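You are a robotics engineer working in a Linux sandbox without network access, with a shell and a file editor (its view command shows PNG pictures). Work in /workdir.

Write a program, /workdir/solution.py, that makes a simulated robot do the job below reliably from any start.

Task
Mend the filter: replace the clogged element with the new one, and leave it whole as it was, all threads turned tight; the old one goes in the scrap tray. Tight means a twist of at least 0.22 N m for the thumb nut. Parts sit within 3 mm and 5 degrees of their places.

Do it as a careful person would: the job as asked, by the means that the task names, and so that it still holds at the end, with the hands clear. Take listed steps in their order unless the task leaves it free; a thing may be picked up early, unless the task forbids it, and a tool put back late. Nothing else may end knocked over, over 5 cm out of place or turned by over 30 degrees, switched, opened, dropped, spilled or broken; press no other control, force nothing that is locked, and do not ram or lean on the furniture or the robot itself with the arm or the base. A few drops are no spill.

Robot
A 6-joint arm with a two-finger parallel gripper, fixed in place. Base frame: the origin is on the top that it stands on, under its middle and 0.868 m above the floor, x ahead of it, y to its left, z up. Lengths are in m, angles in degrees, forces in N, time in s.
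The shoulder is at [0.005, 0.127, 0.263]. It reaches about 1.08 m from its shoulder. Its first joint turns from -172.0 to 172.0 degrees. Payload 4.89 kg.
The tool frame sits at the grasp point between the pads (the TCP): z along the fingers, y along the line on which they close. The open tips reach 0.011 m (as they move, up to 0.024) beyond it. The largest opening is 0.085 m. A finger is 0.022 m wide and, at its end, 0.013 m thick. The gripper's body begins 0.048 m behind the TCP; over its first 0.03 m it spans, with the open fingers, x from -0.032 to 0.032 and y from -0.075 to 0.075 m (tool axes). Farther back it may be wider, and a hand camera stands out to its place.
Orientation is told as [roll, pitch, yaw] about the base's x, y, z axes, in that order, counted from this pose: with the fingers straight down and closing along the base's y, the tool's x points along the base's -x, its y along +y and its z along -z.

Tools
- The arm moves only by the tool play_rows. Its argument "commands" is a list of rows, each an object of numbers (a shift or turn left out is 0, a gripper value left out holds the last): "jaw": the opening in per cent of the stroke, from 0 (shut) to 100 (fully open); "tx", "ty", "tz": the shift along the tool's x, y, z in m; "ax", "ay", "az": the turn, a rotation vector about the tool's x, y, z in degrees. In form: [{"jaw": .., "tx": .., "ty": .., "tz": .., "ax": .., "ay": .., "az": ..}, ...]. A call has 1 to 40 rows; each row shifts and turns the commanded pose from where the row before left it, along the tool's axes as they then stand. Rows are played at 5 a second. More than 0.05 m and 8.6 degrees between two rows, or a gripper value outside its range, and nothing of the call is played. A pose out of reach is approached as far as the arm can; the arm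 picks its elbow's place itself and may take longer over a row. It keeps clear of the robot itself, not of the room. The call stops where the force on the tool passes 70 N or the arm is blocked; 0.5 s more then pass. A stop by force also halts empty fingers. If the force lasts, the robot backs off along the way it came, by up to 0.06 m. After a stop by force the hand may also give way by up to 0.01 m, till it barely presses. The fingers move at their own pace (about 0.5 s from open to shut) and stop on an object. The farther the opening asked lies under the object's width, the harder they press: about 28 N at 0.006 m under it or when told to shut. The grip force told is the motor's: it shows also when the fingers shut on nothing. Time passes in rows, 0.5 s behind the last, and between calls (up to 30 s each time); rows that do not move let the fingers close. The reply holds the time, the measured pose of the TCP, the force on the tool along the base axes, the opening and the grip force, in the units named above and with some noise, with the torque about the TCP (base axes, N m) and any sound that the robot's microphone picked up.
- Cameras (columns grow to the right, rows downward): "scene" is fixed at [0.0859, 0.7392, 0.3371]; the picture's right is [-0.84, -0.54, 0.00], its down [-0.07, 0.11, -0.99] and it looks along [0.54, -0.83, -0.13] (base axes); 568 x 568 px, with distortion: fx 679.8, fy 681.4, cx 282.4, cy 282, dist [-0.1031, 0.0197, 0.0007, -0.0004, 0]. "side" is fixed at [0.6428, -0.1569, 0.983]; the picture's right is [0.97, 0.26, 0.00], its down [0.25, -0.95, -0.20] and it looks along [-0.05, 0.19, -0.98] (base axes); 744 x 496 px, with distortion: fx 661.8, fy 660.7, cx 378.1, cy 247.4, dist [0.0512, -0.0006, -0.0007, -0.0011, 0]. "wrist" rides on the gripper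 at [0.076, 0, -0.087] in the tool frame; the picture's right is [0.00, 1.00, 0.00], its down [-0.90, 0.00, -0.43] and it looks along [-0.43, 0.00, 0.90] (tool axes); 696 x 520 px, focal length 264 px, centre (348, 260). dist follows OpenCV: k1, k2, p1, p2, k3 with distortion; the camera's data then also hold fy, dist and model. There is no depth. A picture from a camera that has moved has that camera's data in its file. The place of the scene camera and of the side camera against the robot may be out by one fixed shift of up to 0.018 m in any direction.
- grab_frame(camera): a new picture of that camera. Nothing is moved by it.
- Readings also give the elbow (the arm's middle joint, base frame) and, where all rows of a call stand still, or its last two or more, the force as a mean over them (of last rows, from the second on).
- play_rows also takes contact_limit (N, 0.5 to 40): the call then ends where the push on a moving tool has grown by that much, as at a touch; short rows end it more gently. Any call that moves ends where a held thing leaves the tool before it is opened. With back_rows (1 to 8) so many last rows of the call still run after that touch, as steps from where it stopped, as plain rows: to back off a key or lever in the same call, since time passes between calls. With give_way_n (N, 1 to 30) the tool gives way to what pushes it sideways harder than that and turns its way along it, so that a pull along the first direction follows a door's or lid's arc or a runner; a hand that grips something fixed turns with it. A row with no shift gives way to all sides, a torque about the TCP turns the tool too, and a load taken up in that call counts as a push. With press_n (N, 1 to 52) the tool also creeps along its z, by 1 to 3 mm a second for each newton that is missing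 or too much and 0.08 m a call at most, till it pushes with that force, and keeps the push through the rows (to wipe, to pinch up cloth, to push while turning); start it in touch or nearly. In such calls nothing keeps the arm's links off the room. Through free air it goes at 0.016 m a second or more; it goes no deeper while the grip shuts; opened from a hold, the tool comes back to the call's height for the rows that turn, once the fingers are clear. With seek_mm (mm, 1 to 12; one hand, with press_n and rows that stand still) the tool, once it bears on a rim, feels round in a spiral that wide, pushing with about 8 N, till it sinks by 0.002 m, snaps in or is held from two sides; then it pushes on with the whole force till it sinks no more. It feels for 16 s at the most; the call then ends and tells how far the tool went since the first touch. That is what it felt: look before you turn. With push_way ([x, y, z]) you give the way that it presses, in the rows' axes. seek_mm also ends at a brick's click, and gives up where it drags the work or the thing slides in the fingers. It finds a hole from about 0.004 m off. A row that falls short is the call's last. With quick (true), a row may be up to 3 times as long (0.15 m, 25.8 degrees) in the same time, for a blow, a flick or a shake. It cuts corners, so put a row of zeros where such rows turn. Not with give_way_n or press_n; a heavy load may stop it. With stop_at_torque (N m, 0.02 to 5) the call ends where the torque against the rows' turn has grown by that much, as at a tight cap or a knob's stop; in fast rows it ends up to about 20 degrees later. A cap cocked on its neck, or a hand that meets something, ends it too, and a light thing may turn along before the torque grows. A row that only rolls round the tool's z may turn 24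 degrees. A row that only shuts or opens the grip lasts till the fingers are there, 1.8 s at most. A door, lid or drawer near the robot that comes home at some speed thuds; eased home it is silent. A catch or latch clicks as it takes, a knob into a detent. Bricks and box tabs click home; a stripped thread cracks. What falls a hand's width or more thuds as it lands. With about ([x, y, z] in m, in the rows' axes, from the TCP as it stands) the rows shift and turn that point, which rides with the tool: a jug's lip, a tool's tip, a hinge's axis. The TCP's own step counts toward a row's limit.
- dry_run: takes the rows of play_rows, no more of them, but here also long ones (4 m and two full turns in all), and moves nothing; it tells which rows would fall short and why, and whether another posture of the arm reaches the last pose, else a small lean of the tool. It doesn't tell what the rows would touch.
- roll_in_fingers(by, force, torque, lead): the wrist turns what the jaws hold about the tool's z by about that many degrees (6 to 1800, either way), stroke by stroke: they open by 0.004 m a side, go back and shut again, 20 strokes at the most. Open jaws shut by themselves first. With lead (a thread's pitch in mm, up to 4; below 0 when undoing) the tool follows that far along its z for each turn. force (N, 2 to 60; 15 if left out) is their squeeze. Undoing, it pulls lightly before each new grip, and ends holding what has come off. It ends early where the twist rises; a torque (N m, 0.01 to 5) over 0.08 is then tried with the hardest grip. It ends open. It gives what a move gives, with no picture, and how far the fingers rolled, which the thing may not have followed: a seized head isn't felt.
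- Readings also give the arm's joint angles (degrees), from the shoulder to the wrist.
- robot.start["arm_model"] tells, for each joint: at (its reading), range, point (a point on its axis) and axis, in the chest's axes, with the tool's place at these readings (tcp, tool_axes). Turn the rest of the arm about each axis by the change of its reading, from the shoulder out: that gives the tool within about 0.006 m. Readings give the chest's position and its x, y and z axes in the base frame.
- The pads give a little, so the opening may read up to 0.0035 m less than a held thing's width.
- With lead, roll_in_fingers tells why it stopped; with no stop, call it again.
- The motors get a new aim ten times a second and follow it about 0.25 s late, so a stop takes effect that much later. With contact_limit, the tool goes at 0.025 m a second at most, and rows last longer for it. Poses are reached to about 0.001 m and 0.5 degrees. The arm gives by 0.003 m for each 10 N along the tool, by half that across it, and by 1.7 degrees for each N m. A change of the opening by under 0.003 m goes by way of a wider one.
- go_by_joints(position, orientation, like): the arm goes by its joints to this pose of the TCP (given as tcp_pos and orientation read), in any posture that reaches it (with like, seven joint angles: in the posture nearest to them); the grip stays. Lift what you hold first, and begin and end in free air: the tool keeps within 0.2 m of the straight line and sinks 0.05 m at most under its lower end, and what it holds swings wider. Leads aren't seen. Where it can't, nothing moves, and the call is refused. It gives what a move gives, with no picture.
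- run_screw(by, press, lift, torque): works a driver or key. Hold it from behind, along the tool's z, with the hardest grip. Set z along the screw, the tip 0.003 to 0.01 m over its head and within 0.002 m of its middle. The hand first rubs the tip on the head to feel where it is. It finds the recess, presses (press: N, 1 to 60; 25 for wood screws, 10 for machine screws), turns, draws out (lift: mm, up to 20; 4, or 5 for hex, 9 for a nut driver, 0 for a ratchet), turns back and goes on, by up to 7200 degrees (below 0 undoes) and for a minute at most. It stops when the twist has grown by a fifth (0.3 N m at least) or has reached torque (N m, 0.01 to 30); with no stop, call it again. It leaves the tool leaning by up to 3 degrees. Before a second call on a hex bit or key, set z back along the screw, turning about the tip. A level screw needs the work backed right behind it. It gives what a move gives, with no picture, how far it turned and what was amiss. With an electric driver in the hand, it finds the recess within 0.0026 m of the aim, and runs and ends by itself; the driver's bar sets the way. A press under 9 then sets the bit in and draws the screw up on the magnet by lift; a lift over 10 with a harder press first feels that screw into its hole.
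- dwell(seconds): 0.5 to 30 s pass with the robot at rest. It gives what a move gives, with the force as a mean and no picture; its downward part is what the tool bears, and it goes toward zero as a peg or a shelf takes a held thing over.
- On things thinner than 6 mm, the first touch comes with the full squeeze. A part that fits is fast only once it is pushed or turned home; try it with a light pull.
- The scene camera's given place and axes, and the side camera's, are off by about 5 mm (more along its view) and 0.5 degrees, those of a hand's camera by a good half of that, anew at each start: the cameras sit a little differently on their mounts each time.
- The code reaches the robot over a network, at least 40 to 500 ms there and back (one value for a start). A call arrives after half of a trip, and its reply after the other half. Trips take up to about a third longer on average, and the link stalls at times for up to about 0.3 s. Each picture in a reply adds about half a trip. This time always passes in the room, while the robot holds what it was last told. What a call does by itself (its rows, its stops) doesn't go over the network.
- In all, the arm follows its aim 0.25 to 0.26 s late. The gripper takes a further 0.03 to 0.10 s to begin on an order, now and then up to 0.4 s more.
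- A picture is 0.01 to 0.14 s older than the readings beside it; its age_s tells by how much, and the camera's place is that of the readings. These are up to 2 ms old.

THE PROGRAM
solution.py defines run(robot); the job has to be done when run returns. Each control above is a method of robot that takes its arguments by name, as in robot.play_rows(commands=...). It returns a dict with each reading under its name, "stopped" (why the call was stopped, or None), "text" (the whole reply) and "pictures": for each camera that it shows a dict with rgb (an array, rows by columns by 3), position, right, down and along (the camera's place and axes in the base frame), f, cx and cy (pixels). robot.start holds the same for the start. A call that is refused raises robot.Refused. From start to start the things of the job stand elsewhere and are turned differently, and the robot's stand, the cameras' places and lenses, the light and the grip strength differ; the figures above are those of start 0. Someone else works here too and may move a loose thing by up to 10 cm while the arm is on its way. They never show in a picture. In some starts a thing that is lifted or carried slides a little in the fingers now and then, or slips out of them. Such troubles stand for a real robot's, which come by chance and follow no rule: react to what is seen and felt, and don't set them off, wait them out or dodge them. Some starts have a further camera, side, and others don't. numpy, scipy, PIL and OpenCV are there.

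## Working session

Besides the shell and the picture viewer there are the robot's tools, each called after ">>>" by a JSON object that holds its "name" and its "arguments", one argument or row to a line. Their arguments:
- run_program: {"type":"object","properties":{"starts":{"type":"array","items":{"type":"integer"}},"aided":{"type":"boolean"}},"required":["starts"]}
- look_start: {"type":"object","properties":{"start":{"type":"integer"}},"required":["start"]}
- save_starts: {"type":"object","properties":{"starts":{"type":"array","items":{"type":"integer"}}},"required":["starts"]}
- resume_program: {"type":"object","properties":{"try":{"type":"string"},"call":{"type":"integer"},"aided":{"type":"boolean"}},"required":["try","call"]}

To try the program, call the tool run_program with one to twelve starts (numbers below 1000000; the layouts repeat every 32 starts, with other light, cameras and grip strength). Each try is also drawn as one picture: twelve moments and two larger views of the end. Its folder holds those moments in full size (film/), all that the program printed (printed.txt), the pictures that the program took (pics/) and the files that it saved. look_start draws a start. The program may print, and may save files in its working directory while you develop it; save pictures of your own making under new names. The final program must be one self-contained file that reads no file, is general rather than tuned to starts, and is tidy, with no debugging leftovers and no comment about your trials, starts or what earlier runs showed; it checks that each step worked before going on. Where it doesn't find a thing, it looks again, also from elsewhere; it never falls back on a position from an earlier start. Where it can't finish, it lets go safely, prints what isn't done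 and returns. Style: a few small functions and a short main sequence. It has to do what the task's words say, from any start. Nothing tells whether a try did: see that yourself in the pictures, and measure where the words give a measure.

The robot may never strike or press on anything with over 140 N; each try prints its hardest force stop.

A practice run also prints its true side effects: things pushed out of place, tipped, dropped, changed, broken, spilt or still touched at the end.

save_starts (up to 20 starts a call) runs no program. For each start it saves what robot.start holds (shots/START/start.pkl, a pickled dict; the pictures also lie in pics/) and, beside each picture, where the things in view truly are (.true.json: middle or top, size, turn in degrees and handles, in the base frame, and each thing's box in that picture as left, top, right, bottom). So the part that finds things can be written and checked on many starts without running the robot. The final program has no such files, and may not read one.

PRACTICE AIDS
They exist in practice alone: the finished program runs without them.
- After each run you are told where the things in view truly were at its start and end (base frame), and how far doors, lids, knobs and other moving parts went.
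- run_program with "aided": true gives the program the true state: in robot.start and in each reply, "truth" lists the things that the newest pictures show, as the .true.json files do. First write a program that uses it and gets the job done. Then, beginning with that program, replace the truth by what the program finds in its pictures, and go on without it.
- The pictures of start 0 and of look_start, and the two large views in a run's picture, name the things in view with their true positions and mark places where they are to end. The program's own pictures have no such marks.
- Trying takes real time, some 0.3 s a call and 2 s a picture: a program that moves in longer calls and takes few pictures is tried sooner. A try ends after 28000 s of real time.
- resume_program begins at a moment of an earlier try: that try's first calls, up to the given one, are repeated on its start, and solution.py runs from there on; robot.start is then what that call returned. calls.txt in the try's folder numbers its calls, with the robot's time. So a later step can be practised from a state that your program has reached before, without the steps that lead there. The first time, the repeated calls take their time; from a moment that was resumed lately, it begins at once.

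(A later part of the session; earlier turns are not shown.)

>>> {"name": "run_program", "arguments": {
  "starts": [202,203,204,205,206,207,208,209,210,211,212,213]
}}

```text
start 202: the program ran to its end; ended at 750 s after 176 calls; force stops 0; side effects: none; picture: runs/039_start202/film.png
truly, at the start (base frame, m): element middle [0.542, 0.038, 0.027], turned -139.0 degrees; filter bowl middle [0.7, -0.015, 0.073], turned -180.0 degrees; thumb nut middle [0.7, -0.015, 0.116], turned -180.0 degrees; clogged element middle [0.7, -0.015, 0.067], turned -180.0 degrees; scrap tray top [0.87, -0.01, 0.004], turned -180.0 degrees; gauge lift lever middle [0.492, -0.421, 0.148], turned to -0.0 degrees (shut 0.0, open 50.0); gauge plunger middle [0.54, -0.44, 0.069], slid to -0.0 (shut 0.0, open 0.026); sponge middle [0.34, -0.23, 0.016]; bench scale tare button middle [0.265, -0.374, 0.019], slid to -0.0 (shut 0.0, open 0.002); sanding block middle [0.5, -0.23, 0.015], turned -176.0 degrees; bench scale middle [0.32, -0.46, 0.009], turned -180.0 degrees
truly, at the end (base frame, m): element middle [0.7, -0.015, 0.067], turned -123.0 degrees; filter bowl middle [0.699, -0.015, 0.073], turned 180.0 degrees; thumb nut middle [0.7, -0.015, 0.116], turned 146.0 degrees; clogged element middle [0.866, -0.009, 0.031], turned -180.0 degrees; scrap tray top [0.87, -0.01, 0.004], turned -180.0 degrees; scrap tray middle [0.87, -0.01, 0.011], turned -180.0 degrees; engraved plate middle [0.885, -0.25, 0.008], turned -179.0 degrees; outfeed tray middle [0.81, -0.25, 0.007], turned 180.0 degrees; black plate middle [1.016, -0.25, 0.008], turned -179.0 degrees; chip brush middle [0.655, -0.275, 0.008], turned -90.0 degrees; black plate middle [1.09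, -0.25, 0.008], turned 178.0 degrees; infeed tray middle [1.09, -0.25, 0.007], turned -180.0 degrees; top tool cabinet drawer middle [0.715, -0.041, -0.169], slid to 0.0 (shut 0.0, open 0.375); black plate middle [1.165, -0.25, 0.008], turned -179.0 degrees; sanding block middle [0.5, -0.23, 0.015], turned -176.0 degrees; engraving bit middle [0.818, -0.46, 0.032], turned -180.0 degrees
truly, parts that move: gauge lift lever turns from 0 (shut) to 50 (open) degrees: -0 at the start, -0 to -0 on the way, -0 at the end; gauge plunger slides from 0 (shut) to 26 (open) mm: -0 at the start, -0 to -0 on the way, -0 at the end; bench scale tare button slides from 0 (shut) to 2 (open) mm: -0 at the start, -0 to -0 on the way, -0 at the end; top tool cabinet drawer slides from 0 (shut) to 375 (open) mm: 0 at the start, 0 to 0 on the way, 0 at the end; second tool cabinet drawer slides from 0 (shut) to 375 (open) mm: 0 at the start, 0 to 0 on the way, 0 at the end; third tool cabinet drawer slides from 0 (shut) to 375 (open) mm: 0 at the start, 0 to 0 on the way, 0 at the end
The filter is mended.

start 203: the program ran to its end; ended at 810 s after 177 calls; force stops 0; side effects: none; picture: runs/039_start203/film.png
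truly, at the start (base frame, m): element middle [0.857, -0.071, 0.027], turned -176.0 degrees; filter bowl middle [0.8, 0.015, 0.073], turned 0.0 degrees; thumb nut middle [0.8, 0.015, 0.116], turned 0.0 degrees; clogged element middle [0.8, 0.015, 0.067], turned 0.0 degrees; scrap tray top [0.63, 0.01, 0.004], turned 0.0 degrees; scrap tray middle [0.63, 0.01, 0.011], turned 0.0 degrees
truly, at the end (base frame, m): element middle [0.8, 0.015, 0.067], turned -124.0 degrees; filter bowl middle [0.8, 0.014, 0.073], turned 1.0 degrees; thumb nut middle [0.8, 0.015, 0.116], turned -99.0 degrees; clogged element middle [0.63, 0.005, 0.031], turned 0.0 degrees; scrap tray top [0.63, 0.01, 0.004], turned 0.0 degrees; scrap tray middle [0.63, 0.01, 0.011], turned 0.0 degrees; engraved plate middle [0.615, 0.25, 0.008], turned 1.0 degrees; outfeed tray middle [0.69, 0.25, 0.007], turned 0.0 degrees; black plate middle [0.484, 0.25, 0.008], turned 1.0 degrees; black plate middle [0.41, 0.25, 0.008], turned -2.0 degrees; infeed tray middle [0.41, 0.25, 0.007], turned 0.0 degrees; chip brush middle [0.845, 0.275, 0.008], turned 90.0 degrees; top tool cabinet drawer middle [0.785, 0.041, -0.169], slid to 0.0 (shut 0.0, open 0.375); black plate middle [0.335, 0.25, 0.008], turned 1.0 degrees; engraving bit middle [0.682, 0.46, 0.032], turned 0.0 degrees; sanding block middle [1.0, 0.23, 0.015], turned 4.0 degrees
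truly, parts that move: top tool cabinet drawer slides from 0 (shut) to 375 (open) mm: 0 at the start, 0 to 0 on the way, 0 at the end; second tool cabinet drawer slides from 0 (shut) to 375 (open) mm: 0 at the start, 0 to 0 on the way, 0 at the end; gauge lift lever turns from 0 (shut) to 50 (open) degrees: -0 at the start, -0 to -0 on the way, -0 at the end; gauge plunger slides from 0 (shut) to 26 (open) mm: -0 at the start, -0 to -0 on the way, -0 at the end
The filter is mended.

start 204: the program ran to its end; ended at 1077 s after 279 calls; force stops 0; side effects: none; picture: runs/039_start204/film.png
truly, at the start (base frame, m): element middle [0.526, 0.123, 0.027], turned 106.0 degrees; filter bowl middle [0.7, 0.085, 0.073], turned 180.0 degrees; thumb nut middle [0.7, 0.085, 0.116], turned 180.0 degrees; clogged element middle [0.7, 0.085, 0.067], turned 180.0 degrees; scrap tray top [0.87, 0.09, 0.004], turned 180.0 degrees
truly, at the end (base frame, m): element middle [0.7, 0.085, 0.067], turned 108.0 degrees; filter bowl middle [0.7, 0.084, 0.073], turned -114.0 degrees; thumb nut middle [0.7, 0.085, 0.116], turned 131.0 degrees; clogged element middle [0.867, 0.094, 0.031], turned -180.0 degrees; scrap tray top [0.87, 0.09, 0.004], turned 180.0 degrees; scrap tray middle [0.87, 0.09, 0.011], turned 180.0 degrees; engraved plate middle [0.885, -0.15, 0.008], turned -179.0 degrees; outfeed tray middle [0.81, -0.15, 0.007], turned 180.0 degrees; black plate middle [1.016, -0.15, 0.008], turned -180.0 degrees; top tool cabinet drawer middle [0.715, 0.058, -0.169], slid to 0.0 (shut 0.0, open 0.375); black plate middle [1.09, -0.15, 0.008], turned 178.0 degrees; infeed tray middle [1.09, -0.15, 0.007], turned 180.0 degrees; chip brush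 middle [0.655, -0.175, 0.008], turned -90.0 degrees; black plate middle [1.165, -0.15, 0.008], turned -179.0 degrees
truly, parts that move: gauge lift lever turns from 0 (shut) to 50 (open) degrees: -0 at the start, -0 to -0 on the way, -0 at the end; top tool cabinet drawer slides from 0 (shut) to 375 (open) mm: 0 at the start, 0 to 0 on the way, 0 at the end; gauge plunger slides from 0 (shut) to 26 (open) mm: -0 at the start, -0 to -0 on the way, -0 at the end
Trying again: stopped in row 9: the held thing left the tool; the commanded pose is now the measured one
Trying again: stopped in row 15: the arm was blocked (hand on something outside); the commanded pose is now the measured one
Trying again: stopped in row 8: the held thing left the tool; the commanded pose is now the measured one
The filter is mended.

start 205: the program ran to its end; ended at 783 s after 178 calls; force stops 0; side effects: none; picture: runs/039_start205/film.png
truly, at the start (base frame, m): element middle [1.011, 0.025, 0.027], turned -153.0 degrees; filter bowl middle [0.8, 0.015, 0.073], turned 0.0 degrees; thumb nut middle [0.8, 0.015, 0.116], turned 0.0 degrees; clogged element middle [0.8, 0.015, 0.067], turned 0.0 degrees; scrap tray top [0.63, 0.01, 0.004], turned 0.0 degrees; black plate middle [0.484, 0.25, 0.008], turned 0.0 degrees; black plate middle [0.41, 0.25, 0.008], turned -2.0 degrees; infeed tray middle [0.41, 0.25, 0.007], turned 0.0 degrees; engraved plate middle [0.615, 0.25, 0.008], turned 1.0 degrees; black plate middle [0.335, 0.25, 0.008], turned 1.0 degrees; scrap tray middle [0.63, 0.01, 0.011], turned 0.0 degrees
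truly, at the end (base frame, m): element middle [0.8, 0.015, 0.067], turned -158.0 degrees; filter bowl middle [0.799, 0.015, 0.073], turned 0.0 degrees; thumb nut middle [0.8, 0.015, 0.116], turned -37.0 degrees; clogged element middle [0.632, 0.008, 0.031], turned 0.0 degrees; scrap tray top [0.63, 0.01, 0.004], turned 0.0 degrees; scrap tray middle [0.63, 0.01, 0.011], turned 0.0 degrees; engraved plate middle [0.615, 0.25, 0.008], turned 1.0 degrees; outfeed tray middle [0.69, 0.25, 0.007], turned 0.0 degrees; black plate middle [0.484, 0.25, 0.008], turned 0.0 degrees; top tool cabinet drawer middle [0.785, 0.041, -0.169], slid to 0.0 (shut 0.0, open 0.375); black plate middle [0.41, 0.25, 0.008], turned -2.0 degrees; infeed tray middle [0.41, 0.25, 0.007], turned 0.0 degrees; chip brush middle [0.845, 0.275, 0.008], turned 90.0 degrees; black plate middle [0.335, 0.25, 0.008], turned 1.0 degrees
truly, parts that move: top tool cabinet drawer slides from 0 (shut) to 375 (open) mm: 0 at the start, 0 to 0 on the way, 0 at the end; second tool cabinet drawer slides from 0 (shut) to 375 (open) mm: 0 at the start, 0 to 0 on the way, 0 at the end; gauge lift lever turns from 0 (shut) to 50 (open) degrees: -0 at the start, -0 to -0 on the way, -0 at the end; gauge plunger slides from 0 (shut) to 26 (open) mm: -0 at the start, -0 to -0 on the way, -0 at the end; third tool cabinet drawer slides from 0 (shut) to 375 (open) mm: 0 at the start, 0 to 0 on the way, 0 at the end; bench scale tare button slides from 0 (shut) to 2 (open) mm: -0 at the start, -0 to -0 on the way, -0 at the end
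The filter is mended.

start 206: the program ran to its end; ended at 764 s after 175 calls; force stops 0; side effects: none; picture: runs/039_start206/film.png
truly, at the start (base frame, m): element middle [0.453, -0.041, 0.027], turned 61.0 degrees; filter bowl middle [0.6, -0.015, 0.073], turned 180.0 degrees; thumb nut middle [0.6, -0.015, 0.116], turned 180.0 degrees; clogged element middle [0.6, -0.015, 0.067], turned 180.0 degrees; scrap tray top [0.77, -0.01, 0.004], turned 180.0 degrees
truly, at the end (base frame, m): element middle [0.6, -0.015, 0.067], turned 19.0 degrees; filter bowl middle [0.6, -0.015, 0.073], turned -164.0 degrees; thumb nut middle [0.6, -0.015, 0.116], turned 160.0 degrees; clogged element middle [0.766, -0.011, 0.031], turned -179.0 degrees; scrap tray top [0.77, -0.01, 0.004], turned 180.0 degrees; scrap tray middle [0.77, -0.01, 0.011], turned 180.0 degrees; engraved plate middle [0.785, -0.25, 0.008], turned -179.0 degrees; outfeed tray middle [0.71, -0.25, 0.007], turned 180.0 degrees; black plate middle [0.916, -0.25, 0.008], turned -180.0 degrees; chip brush middle [0.555, -0.275, 0.008], turned -90.0 degrees; black plate middle [0.99, -0.25, 0.008], turned 178.0 degrees; infeed tray middle [0.99, -0.25, 0.007], turned 180.0 degrees; top tool cabinet drawer middle [0.615, -0.042, -0.169], slid to 0.0 (shut 0.0, open 0.375); sanding block middle [0.4, -0.23, 0.015], turned -176.0 degrees; engraving bit middle [0.718, -0.46, 0.032], turned 180.0 degrees; engraving bit middle [0.686, -0.46, 0.032], turned 180.0 degrees
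truly, parts that move: top tool cabinet drawer slides from 0 (shut) to 375 (open) mm: 0 at the start, 0 to 0 on the way, 0 at the end; second tool cabinet drawer slides from 0 (shut) to 375 (open) mm: 0 at the start, 0 to 0 on the way, 0 at the end; gauge lift lever turns from 0 (shut) to 50 (open) degrees: -0 at the start, -0 to -0 on the way, -0 at the end; gauge plunger slides from 0 (shut) to 26 (open) mm: -0 at the start, -0 to -0 on the way, -0 at the end; bench scale tare button slides from 0 (shut) to 2 (open) mm: -0 at the start, -0 to -0 on the way, -0 at the end
The filter is mended.

start 207: the program ran to its end; ended at 962 s after 254 calls; force stops 0; side effects: none; picture: runs/039_start207/film.png
truly, at the start (base frame, m): element middle [1.037, 0.039, 0.027], turned 107.0 degrees; filter bowl middle [0.8, 0.015, 0.073], turned 0.0 degrees; thumb nut middle [0.8, 0.015, 0.116], turned 0.0 degrees; clogged element middle [0.8, 0.015, 0.067], turned 0.0 degrees; scrap tray top [0.63, 0.01, 0.004], turned 0.0 degrees; scrap tray middle [0.63, 0.01, 0.011], turned 0.0 degrees
truly, at the end (base frame, m): element middle [0.8, 0.015, 0.067], turned 129.0 degrees; filter bowl middle [0.8, 0.016, 0.073], turned 11.0 degrees; thumb nut middle [0.8, 0.015, 0.116], turned -43.0 degrees; clogged element middle [0.633, 0.006, 0.031], turned -1.0 degrees; scrap tray top [0.63, 0.01, 0.004], turned 0.0 degrees; scrap tray middle [0.63, 0.01, 0.011], turned 0.0 degrees; engraved plate middle [0.615, 0.25, 0.008], turned 1.0 degrees; outfeed tray middle [0.69, 0.25, 0.007], turned 0.0 degrees; black plate middle [0.484, 0.25, 0.008], turned 0.0 degrees; top tool cabinet drawer middle [0.785, 0.041, -0.169], slid to 0.0 (shut 0.0, open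 0.375); black plate middle [0.41, 0.25, 0.008], turned -2.0 degrees; infeed tray middle [0.41, 0.25, 0.007], turned 0.0 degrees; chip brush middle [0.845, 0.275, 0.008], turned 90.0 degrees; black plate middle [0.335, 0.25, 0.008], turned 1.0 degrees
truly, parts that move: top tool cabinet drawer slides from 0 (shut) to 375 (open) mm: 0 at the start, 0 to 0 on the way, 0 at the end; second tool cabinet drawer slides from 0 (shut) to 375 (open) mm: 0 at the start, 0 to 0 on the way, 0 at the end; gauge lift lever turns from 0 (shut) to 50 (open) degrees: -0 at the start, -0 to -0 on the way, -0 at the end; gauge plunger slides from 0 (shut) to 26 (open) mm: -0 at the start, -0 to -0 on the way, -0 at the end; third tool cabinet drawer slides from 0 (shut) to 375 (open) mm: 0 at the start, 0 to 0 on the way, 0 at the end; bench scale tare button slides from 0 (shut) to 2 (open) mm: -0 at the start, -0 to -0 on the way, -0 at the end
Trying again: the new element has moved
Trying again: stopped in row 7: the held thing left the tool; the commanded pose is now the measured one
Trying again: the new element does not go down
The filter is mended.

start 208: the program ran to its end; ended at 818 s after 175 calls; force stops 0; side effects: none; picture: runs/039_start208/film.png
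truly, at the start (base frame, m): element middle [1.01, -0.006, 0.027], turned -109.0 degrees; filter bowl middle [0.8, 0.015, 0.073], turned 0.0 degrees; thumb nut middle [0.8, 0.015, 0.116], turned 0.0 degrees; clogged element middle [0.8, 0.015, 0.067], turned 0.0 degrees; scrap tray top [0.63, 0.01, 0.004], turned 0.0 degrees; scrap tray middle [0.63, 0.01, 0.011], turned 0.0 degrees
truly, at the end (base frame, m): element middle [0.8, 0.015, 0.067], turned -109.0 degrees; filter bowl middle [0.8, 0.014, 0.073], turned 1.0 degrees; thumb nut middle [0.8, 0.015, 0.116], turned -45.0 degrees; clogged element middle [0.633, 0.013, 0.031], turned 0.0 degrees; scrap tray top [0.63, 0.01, 0.004], turned 0.0 degrees; scrap tray middle [0.63, 0.01, 0.011], turned 0.0 degrees; engraved plate middle [0.615, 0.25, 0.008], turned 1.0 degrees; outfeed tray middle [0.69, 0.25, 0.007], turned 0.0 degrees; black plate middle [0.484, 0.25, 0.008], turned 0.0 degrees; top tool cabinet drawer middle [0.785, 0.041, -0.169], slid to 0.0 (shut 0.0, open 0.375); black plate middle [0.41, 0.25, 0.008], turned -2.0 degrees; infeed tray middle [0.41, 0.25, 0.007], turned 0.0 degrees; chip brush middle [0.845, 0.275, 0.008], turned 90.0 degrees; black plate middle [0.335, 0.25, 0.008], turned 1.0 degrees
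truly, parts that move: top tool cabinet drawer slides from 0 (shut) to 375 (open) mm: 0 at the start, 0 to 0 on the way, 0 at the end; second tool cabinet drawer slides from 0 (shut) to 375 (open) mm: 0 at the start, 0 to 0 on the way, 0 at the end; gauge lift lever turns from 0 (shut) to 50 (open) degrees: -0 at the start, -0 to -0 on the way, -0 at the end; gauge plunger slides from 0 (shut) to 26 (open) mm: -0 at the start, -0 to -0 on the way, -0 at the end; third tool cabinet drawer slides from 0 (shut) to 375 (open) mm: 0 at the start, 0 to 0 on the way, 0 at the end; bench scale tare button slides from 0 (shut) to 2 (open) mm: -0 at the start, -0 to -0 on the way, -0 at the end
The filter is mended.

start 209: the program ran to its end; ended at 752 s after 178 calls; force stops 0; side effects: none; picture: runs/039_start209/film.png
truly, at the start (base frame, m): element middle [0.916, 0.119, 0.027], turned 162.0 degrees; filter bowl middle [0.8, 0.015, 0.073], turned 0.0 degrees; thumb nut middle [0.8, 0.015, 0.116], turned 0.0 degrees; clogged element middle [0.8, 0.015, 0.067], turned 0.0 degrees; scrap tray top [0.63, 0.01, 0.004], turned 0.0 degrees; scrap tray middle [0.63, 0.01, 0.011], turned 0.0 degrees
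truly, at the end (base frame, m): element middle [0.801, 0.015, 0.067], turned 101.0 degrees; filter bowl middle [0.8, 0.016, 0.073], turned 1.0 degrees; thumb nut middle [0.8, 0.015, 0.116], turned -73.0 degrees; clogged element middle [0.633, 0.014, 0.031], turned 0.0 degrees; scrap tray top [0.63, 0.01, 0.004], turned 0.0 degrees; scrap tray middle [0.63, 0.01, 0.011], turned 0.0 degrees; engraved plate middle [0.615, 0.25, 0.008], turned 1.0 degrees; outfeed tray middle [0.69, 0.25, 0.007], turned 0.0 degrees; black plate middle [0.484, 0.25, 0.008], turned 0.0 degrees; black plate middle [0.41, 0.25, 0.008], turned -2.0 degrees; top tool cabinet drawer middle [0.785, 0.041, -0.169], slid to 0.0 (shut 0.0, open 0.375); infeed tray middle [0.41, 0.25, 0.007], turned 0.0 degrees; chip brush middle [0.845, 0.275, 0.008], turned 90.0 degrees; black plate middle [0.335, 0.25, 0.008], turned 1.0 degrees
truly, parts that move: top tool cabinet drawer slides from 0 (shut) to 375 (open) mm: 0 at the start, 0 to 0 on the way, 0 at the end; gauge lift lever turns from 0 (shut) to 50 (open) degrees: -0 at the start, -0 to -0 on the way, -0 at the end; gauge plunger slides from 0 (shut) to 26 (open) mm: -0 at the start, -0 to -0 on the way, -0 at the end; second tool cabinet drawer slides from 0 (shut) to 375 (open) mm: 0 at the start, 0 to 0 on the way, 0 at the end
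The filter is mended.

start 210: the program ran to its end; ended at 868 s after 229 calls; force stops 0; side effects: none; picture: runs/039_start210/film.png
truly, at the start (base frame, m): element middle [0.737, -0.075, 0.027], turned -176.0 degrees; filter bowl middle [0.8, 0.015, 0.073], turned 0.0 degrees; thumb nut middle [0.8, 0.015, 0.116], turned 0.0 degrees; clogged element middle [0.8, 0.015, 0.067], turned 0.0 degrees; scrap tray top [0.63, 0.01, 0.004], turned 0.0 degrees; scrap tray middle [0.63, 0.01, 0.011], turned 0.0 degrees; engraved plate middle [0.615, 0.25, 0.008], turned 1.0 degrees; outfeed tray middle [0.69, 0.25, 0.007], turned 0.0 degrees; black plate middle [0.484, 0.25, 0.008], turned 0.0 degrees; black plate middle [0.41, 0.25, 0.008], turned -2.0 degrees; infeed tray middle [0.41, 0.25, 0.007], turned 0.0 degrees
truly, at the end (base frame, m): element middle [0.8, 0.015, 0.067], turned -86.0 degrees; filter bowl middle [0.8, 0.014, 0.073], turned -113.0 degrees; thumb nut middle [0.8, 0.015, 0.116], turned -51.0 degrees; clogged element middle [0.633, 0.009, 0.031], turned -5.0 degrees; scrap tray top [0.63, 0.01, 0.004], turned 0.0 degrees; scrap tray middle [0.63, 0.01, 0.011], turned 0.0 degrees; engraved plate middle [0.615, 0.25, 0.008], turned 1.0 degrees; outfeed tray middle [0.69, 0.25, 0.007], turned 0.0 degrees; black plate middle [0.484, 0.25, 0.008], turned 0.0 degrees; top tool cabinet drawer middle [0.785, 0.041, -0.169], slid to 0.0 (shut 0.0, open 0.375); black plate middle [0.41, 0.25, 0.008], turned -2.0 degrees; infeed tray middle [0.41, 0.25, 0.007], turned 0.0 degrees; chip brush middle [0.845, 0.275, 0.008], turned 90.0 degrees; black plate middle [0.335, 0.25, 0.008], turned 1.0 degrees
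truly, parts that move: top tool cabinet drawer slides from 0 (shut) to 375 (open) mm: 0 at the start, 0 to 0 on the way, 0 at the end; second tool cabinet drawer slides from 0 (shut) to 375 (open) mm: 0 at the start, 0 to 0 on the way, 0 at the end; gauge lift lever turns from 0 (shut) to 50 (open) degrees: -0 at the start, -0 to -0 on the way, -0 at the end; gauge plunger slides from 0 (shut) to 26 (open) mm: -0 at the start, -0 to -0 on the way, -0 at the end; third tool cabinet drawer slides from 0 (shut) to 375 (open) mm: 0 at the start, 0 to 0 on the way, 0 at the end
Trying again: stopped in row 7: the held thing left the tool; the commanded pose is now the measured one
The filter is mended.

start 211: the program ran to its end; ended at 840 s after 211 calls; force stops 0; side effects: none; picture: runs/039_start211/film.png
truly, at the start (base frame, m): element middle [0.513, 0.03, 0.027], turned 86.0 degrees; filter bowl middle [0.7, 0.085, 0.073], turned -180.0 degrees; thumb nut middle [0.7, 0.085, 0.116], turned -180.0 degrees; clogged element middle [0.7, 0.085, 0.067], turned -180.0 degrees; scrap tray top [0.87, 0.09, 0.004], turned -180.0 degrees
truly, at the end (base frame, m): element middle [0.7, 0.085, 0.067], turned 106.0 degrees; filter bowl middle [0.7, 0.086, 0.073], turned -180.0 degrees; thumb nut middle [0.7, 0.085, 0.116], turned 115.0 degrees; clogged element middle [0.865, 0.086, 0.031], turned 180.0 degrees; scrap tray top [0.87, 0.09, 0.004], turned 180.0 degrees; scrap tray middle [0.87, 0.09, 0.011], turned 180.0 degrees; engraved plate middle [0.885, -0.15, 0.008], turned -179.0 degrees; outfeed tray middle [0.81, -0.15, 0.007], turned 180.0 degrees; black plate middle [1.016, -0.15, 0.008], turned -179.0 degrees; chip brush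 middle [0.655, -0.175, 0.008], turned -90.0 degrees; black plate middle [1.09, -0.15, 0.008], turned 178.0 degrees; infeed tray middle [1.09, -0.15, 0.007], turned -180.0 degrees; top tool cabinet drawer middle [0.715, 0.059, -0.169], slid to 0.0 (shut 0.0, open 0.375); black plate middle [1.165, -0.15, 0.008], turned -179.0 degrees; sanding block middle [0.5, -0.13, 0.015], turned -176.0 degrees; engraving bit middle [0.818, -0.36, 0.032], turned -180.0 degrees
truly, parts that move: gauge lift lever turns from 0 (shut) to 50 (open) degrees: -0 at the start, -0 to -0 on the way, -0 at the end; top tool cabinet drawer slides from 0 (shut) to 375 (open) mm: 0 at the start, 0 to 0 on the way, 0 at the end; second tool cabinet drawer slides from 0 (shut) to 375 (open) mm: 0 at the start, 0 to 0 on the way, 0 at the end; gauge plunger slides from 0 (shut) to 26 (open) mm: -0 at the start, -0 to -0 on the way, -0 at the end; third tool cabinet drawer slides from 0 (shut) to 375 (open) mm: 0 at the start, 0 to 0 on the way, 0 at the end; bench scale tare button slides from 0 (shut) to 2 (open) mm: -0 at the start, -0 to -0 on the way, -0 at the end
Trying again: stopped in row 8: the held thing left the tool; the commanded pose is now the measured one
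Trying again: the thumb nut has moved
The filter is mended.

start 212: the program ran to its end; ended at 764 s after 176 calls; force stops 0; side effects: none; picture: runs/039_start212/film.png
truly, at the start (base frame, m): element middle [0.321, -0.494, 0.027], turned -118.0 degrees; filter bowl middle [0.414, -0.435, 0.073], turned 135.0 degrees; thumb nut middle [0.414, -0.435, 0.116], turned 135.0 degrees; clogged element middle [0.414, -0.435, 0.067], turned 135.0 degrees; scrap tray top [0.537, -0.552, 0.004], turned 135.0 degrees
truly, at the end (base frame, m): element middle [0.413, -0.435, 0.067], turned -58.0 degrees; filter bowl middle [0.414, -0.435, 0.073], turned 135.0 degrees; thumb nut middle [0.414, -0.435, 0.116], turned 121.0 degrees; clogged element middle [0.536, -0.546, 0.031], turned 135.0 degrees; scrap tray top [0.537, -0.552, 0.004], turned 135.0 degrees; scrap tray middle [0.537, -0.552, 0.011], turned 135.0 degrees; engraved plate middle [0.378, -0.732, 0.008], turned 136.0 degrees; outfeed tray middle [0.325, -0.679, 0.007], turned 135.0 degrees; black plate middle [0.471, -0.824, 0.008], turned 135.0 degrees; chip brush middle [0.198, -0.587, 0.008], turned -135.0 degrees; black plate middle [0.523, -0.877, 0.008], turned 133.0 degrees; infeed tray middle [0.523, -0.877, 0.007], turned 135.0 degrees; top tool cabinet drawer middle [0.406, -0.464, -0.169], slid to 0.0 (shut 0.0, open 0.375); black plate middle [0.576, -0.93, 0.008], turned 136.0 degrees; sanding block middle [0.12, -0.445, 0.015], turned 139.0 degrees
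truly, parts that move: top tool cabinet drawer slides from 0 (shut) to 375 (open) mm: 0 at the start, 0 to 0 on the way, 0 at the end; bench scale tare button slides from 0 (shut) to 2 (open) mm: -0 at the start, -0 to -0 on the way, -0 at the end
The filter is mended.

start 213: the program ran to its end; ended at 772 s after 175 calls; force stops 0; side effects: none; picture: runs/039_start213/film.png
truly, at the start (base frame, m): element middle [0.914, 0.07, 0.027], turned -57.0 degrees; filter bowl middle [0.8, 0.015, 0.073], turned 0.0 degrees; thumb nut middle [0.8, 0.015, 0.116], turned 0.0 degrees; clogged element middle [0.8, 0.015, 0.067], turned 0.0 degrees; scrap tray top [0.63, 0.01, 0.004], turned 0.0 degrees
truly, at the end (base frame, m): element middle [0.8, 0.015, 0.067], turned -71.0 degrees; filter bowl middle [0.799, 0.015, 0.073], turned 0.0 degrees; thumb nut middle [0.8, 0.015, 0.116], turned -44.0 degrees; clogged element middle [0.633, 0.007, 0.031], turned 0.0 degrees; scrap tray top [0.63, 0.01, 0.004], turned 0.0 degrees; scrap tray middle [0.63, 0.01, 0.011], turned 0.0 degrees; engraved plate middle [0.615, 0.25, 0.008], turned 1.0 degrees; outfeed tray middle [0.69, 0.25, 0.007], turned 0.0 degrees; black plate middle [0.484, 0.25, 0.008], turned 0.0 degrees; top tool cabinet drawer middle [0.785, 0.041, -0.169], slid to 0.0 (shut 0.0, open 0.375); black plate middle [0.41, 0.25, 0.008], turned -2.0 degrees; infeed tray middle [0.41, 0.25, 0.007], turned 0.0 degrees; chip brush middle [0.845, 0.275, 0.008], turned 90.0 degrees; black plate middle [0.335, 0.25, 0.008], turned 1.0 degrees
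truly, parts that move: top tool cabinet drawer slides from 0 (shut) to 375 (open) mm: 0 at the start, 0 to 0 on the way, 0 at the end; second tool cabinet drawer slides from 0 (shut) to 375 (open) mm: 0 at the start, 0 to 0 on the way, 0 at the end; gauge lift lever turns from 0 (shut) to 50 (open) degrees: -0 at the start, -0 to -0 on the way, -0 at the end; gauge plunger slides from 0 (shut) to 26 (open) mm: -0 at the start, -0 to -0 on the way, -0 at the end
The filter is mended.
```

```bash
cd /workdir && cmp solution.py dev/final_039.py && wc -l solution.py && ls runs | tail -15 && cat runs/039_start204/printed.txt && cat runs/039_start204/calls.txt | cut -c1-200 | head -150
```

```text
995 solution.py
038_start199
038_start200
038_start201
039_start202
039_start203
039_start204
039_start205
039_start206
039_start207
039_start208
039_start209
039_start210
039_start211
039_start212
039_start213
Trying again: stopped in row 9: the held thing left the tool; the commanded pose is now the measured one
Trying again: stopped in row 15: the arm was blocked (hand on something outside); the commanded pose is now the measured one
Trying again: stopped in row 8: the held thing left the tool; the commanded pose is now the measured one
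The filter is mended.
1 1.2 s dwell
2 13.7 s play_rows
3 13.9 s grab_frame
4 16.8 s play_rows
5 18.9 s play_rows
6 19.2 s grab_frame
7 23.6 s play_rows
8 23.9 s grab_frame
9 27.4 s play_rows
10 27.7 s grab_frame
11 31.4 s play_rows
12 31.7 s grab_frame
13 35.1 s play_rows
14 35.3 s grab_frame
15 41.2 s play_rows
16 41.5 s grab_frame
17 51.1 s play_rows
18 51.4 s grab_frame
19 57.2 s play_rows
20 57.4 s grab_frame
21 67.5 s play_rows
22 70.9 s play_rows
23 73.2 s play_rows
24 137.5 s roll_in_fingers
25 138.4 s play_rows
26 210.2 s roll_in_fingers
27 211.1 s play_rows
28 255.3 s roll_in_fingers
29 257.0 s play_rows
30 262.5 s play_rows
31 262.8 s grab_frame
32 265.1 s play_rows
33 267.5 s play_rows
34 268.9 s play_rows
35 270.5 s play_rows
36 271.9 s play_rows
37 275.1 s play_rows
38 275.4 s grab_frame
39 281.2 s play_rows
40 281.5 s grab_frame
41 292.5 s play_rows
42 292.7 s grab_frame
43 298.5 s play_rows
44 298.8 s grab_frame
45 307.0 s play_rows
46 310.4 s play_rows
47 311.4 s play_rows
48 314.4 s play_rows
49 316.3 s play_rows
50 322.1 s play_rows
51 324.7 s play_rows
52 325.0 s grab_frame
53 326.6 s play_rows
54 331.7 s play_rows
55 333.1 s play_rows
56 334.5 s play_rows
57 335.9 s play_rows
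58 339.2 s play_rows
59 339.5 s grab_frame
60 345.3 s play_rows
61 345.6 s grab_frame
62 351.6 s play_rows
63 351.9 s grab_frame
64 357.6 s play_rows
65 357.9 s grab_frame
66 361.7 s grab_frame
67 363.8 s play_rows
68 367.1 s play_rows
69 368.2 s play_rows
70 371.0 s play_rows
71 372.8 s play_rows
72 378.2 s play_rows
73 380.8 s play_rows
74 381.1 s grab_frame
75 382.8 s play_rows
76 387.4 s play_rows
77 388.8 s play_rows
78 390.1 s play_rows
79 391.5 s play_rows
80 394.7 s play_rows
81 395.0 s grab_frame
82 400.8 s play_rows
83 401.1 s grab_frame
84 406.5 s grab_frame
85 410.5 s play_rows
86 410.9 s grab_frame
87 416.6 s play_rows
88 416.9 s grab_frame
89 424.2 s play_rows
90 427.6 s play_rows
91 427.9 s grab_frame
92 429.2 s play_rows
93 432.0 s play_rows
94 433.8 s play_rows
95 434.1 s grab_frame
96 437.5 s play_rows
97 437.8 s grab_frame
98 439.7 s play_rows
99 446.4 s play_rows
100 452.6 s play_rows
101 453.9 s play_rows
102 455.1 s play_rows
103 456.5 s play_rows
104 459.7 s play_rows
105 460.0 s grab_frame
106 465.9 s play_rows
107 466.2 s grab_frame
108 472.4 s play_rows
109 472.7 s grab_frame
110 478.5 s play_rows
111 478.8 s grab_frame
112 484.6 s play_rows
113 488.0 s play_rows
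114 488.2 s grab_frame
115 489.5 s play_rows
116 492.5 s play_rows
117 494.3 s play_rows
118 494.6 s grab_frame
119 497.5 s play_rows
120 499.1 s play_rows
121 500.1 s play_rows
122 502.8 s dwell
123 504.2 s play_rows
124 507.3 s play_rows
125 507.6 s grab_frame
126 513.4 s play_rows
127 513.7 s grab_frame
128 520.4 s play_rows
129 520.7 s grab_frame
130 526.5 s play_rows
131 526.8 s grab_frame
132 534.8 s play_rows
133 542.7 s play_rows
134 543.0 s grab_frame
135 544.3 s play_rows
136 548.3 s play_rows
137 549.6 s play_rows
138 551.0 s play_rows
139 552.3 s play_rows
140 555.1 s dwell
141 557.5 s play_rows
142 557.8 s grab_frame
143 563.6 s play_rows
144 563.9 s grab_frame
145 571.4 s play_rows
146 577.7 s play_rows
147 578.2 s grab_frame
148 579.5 s play_rows
149 582.9 s play_rows
150 584.7 s play_rows
```

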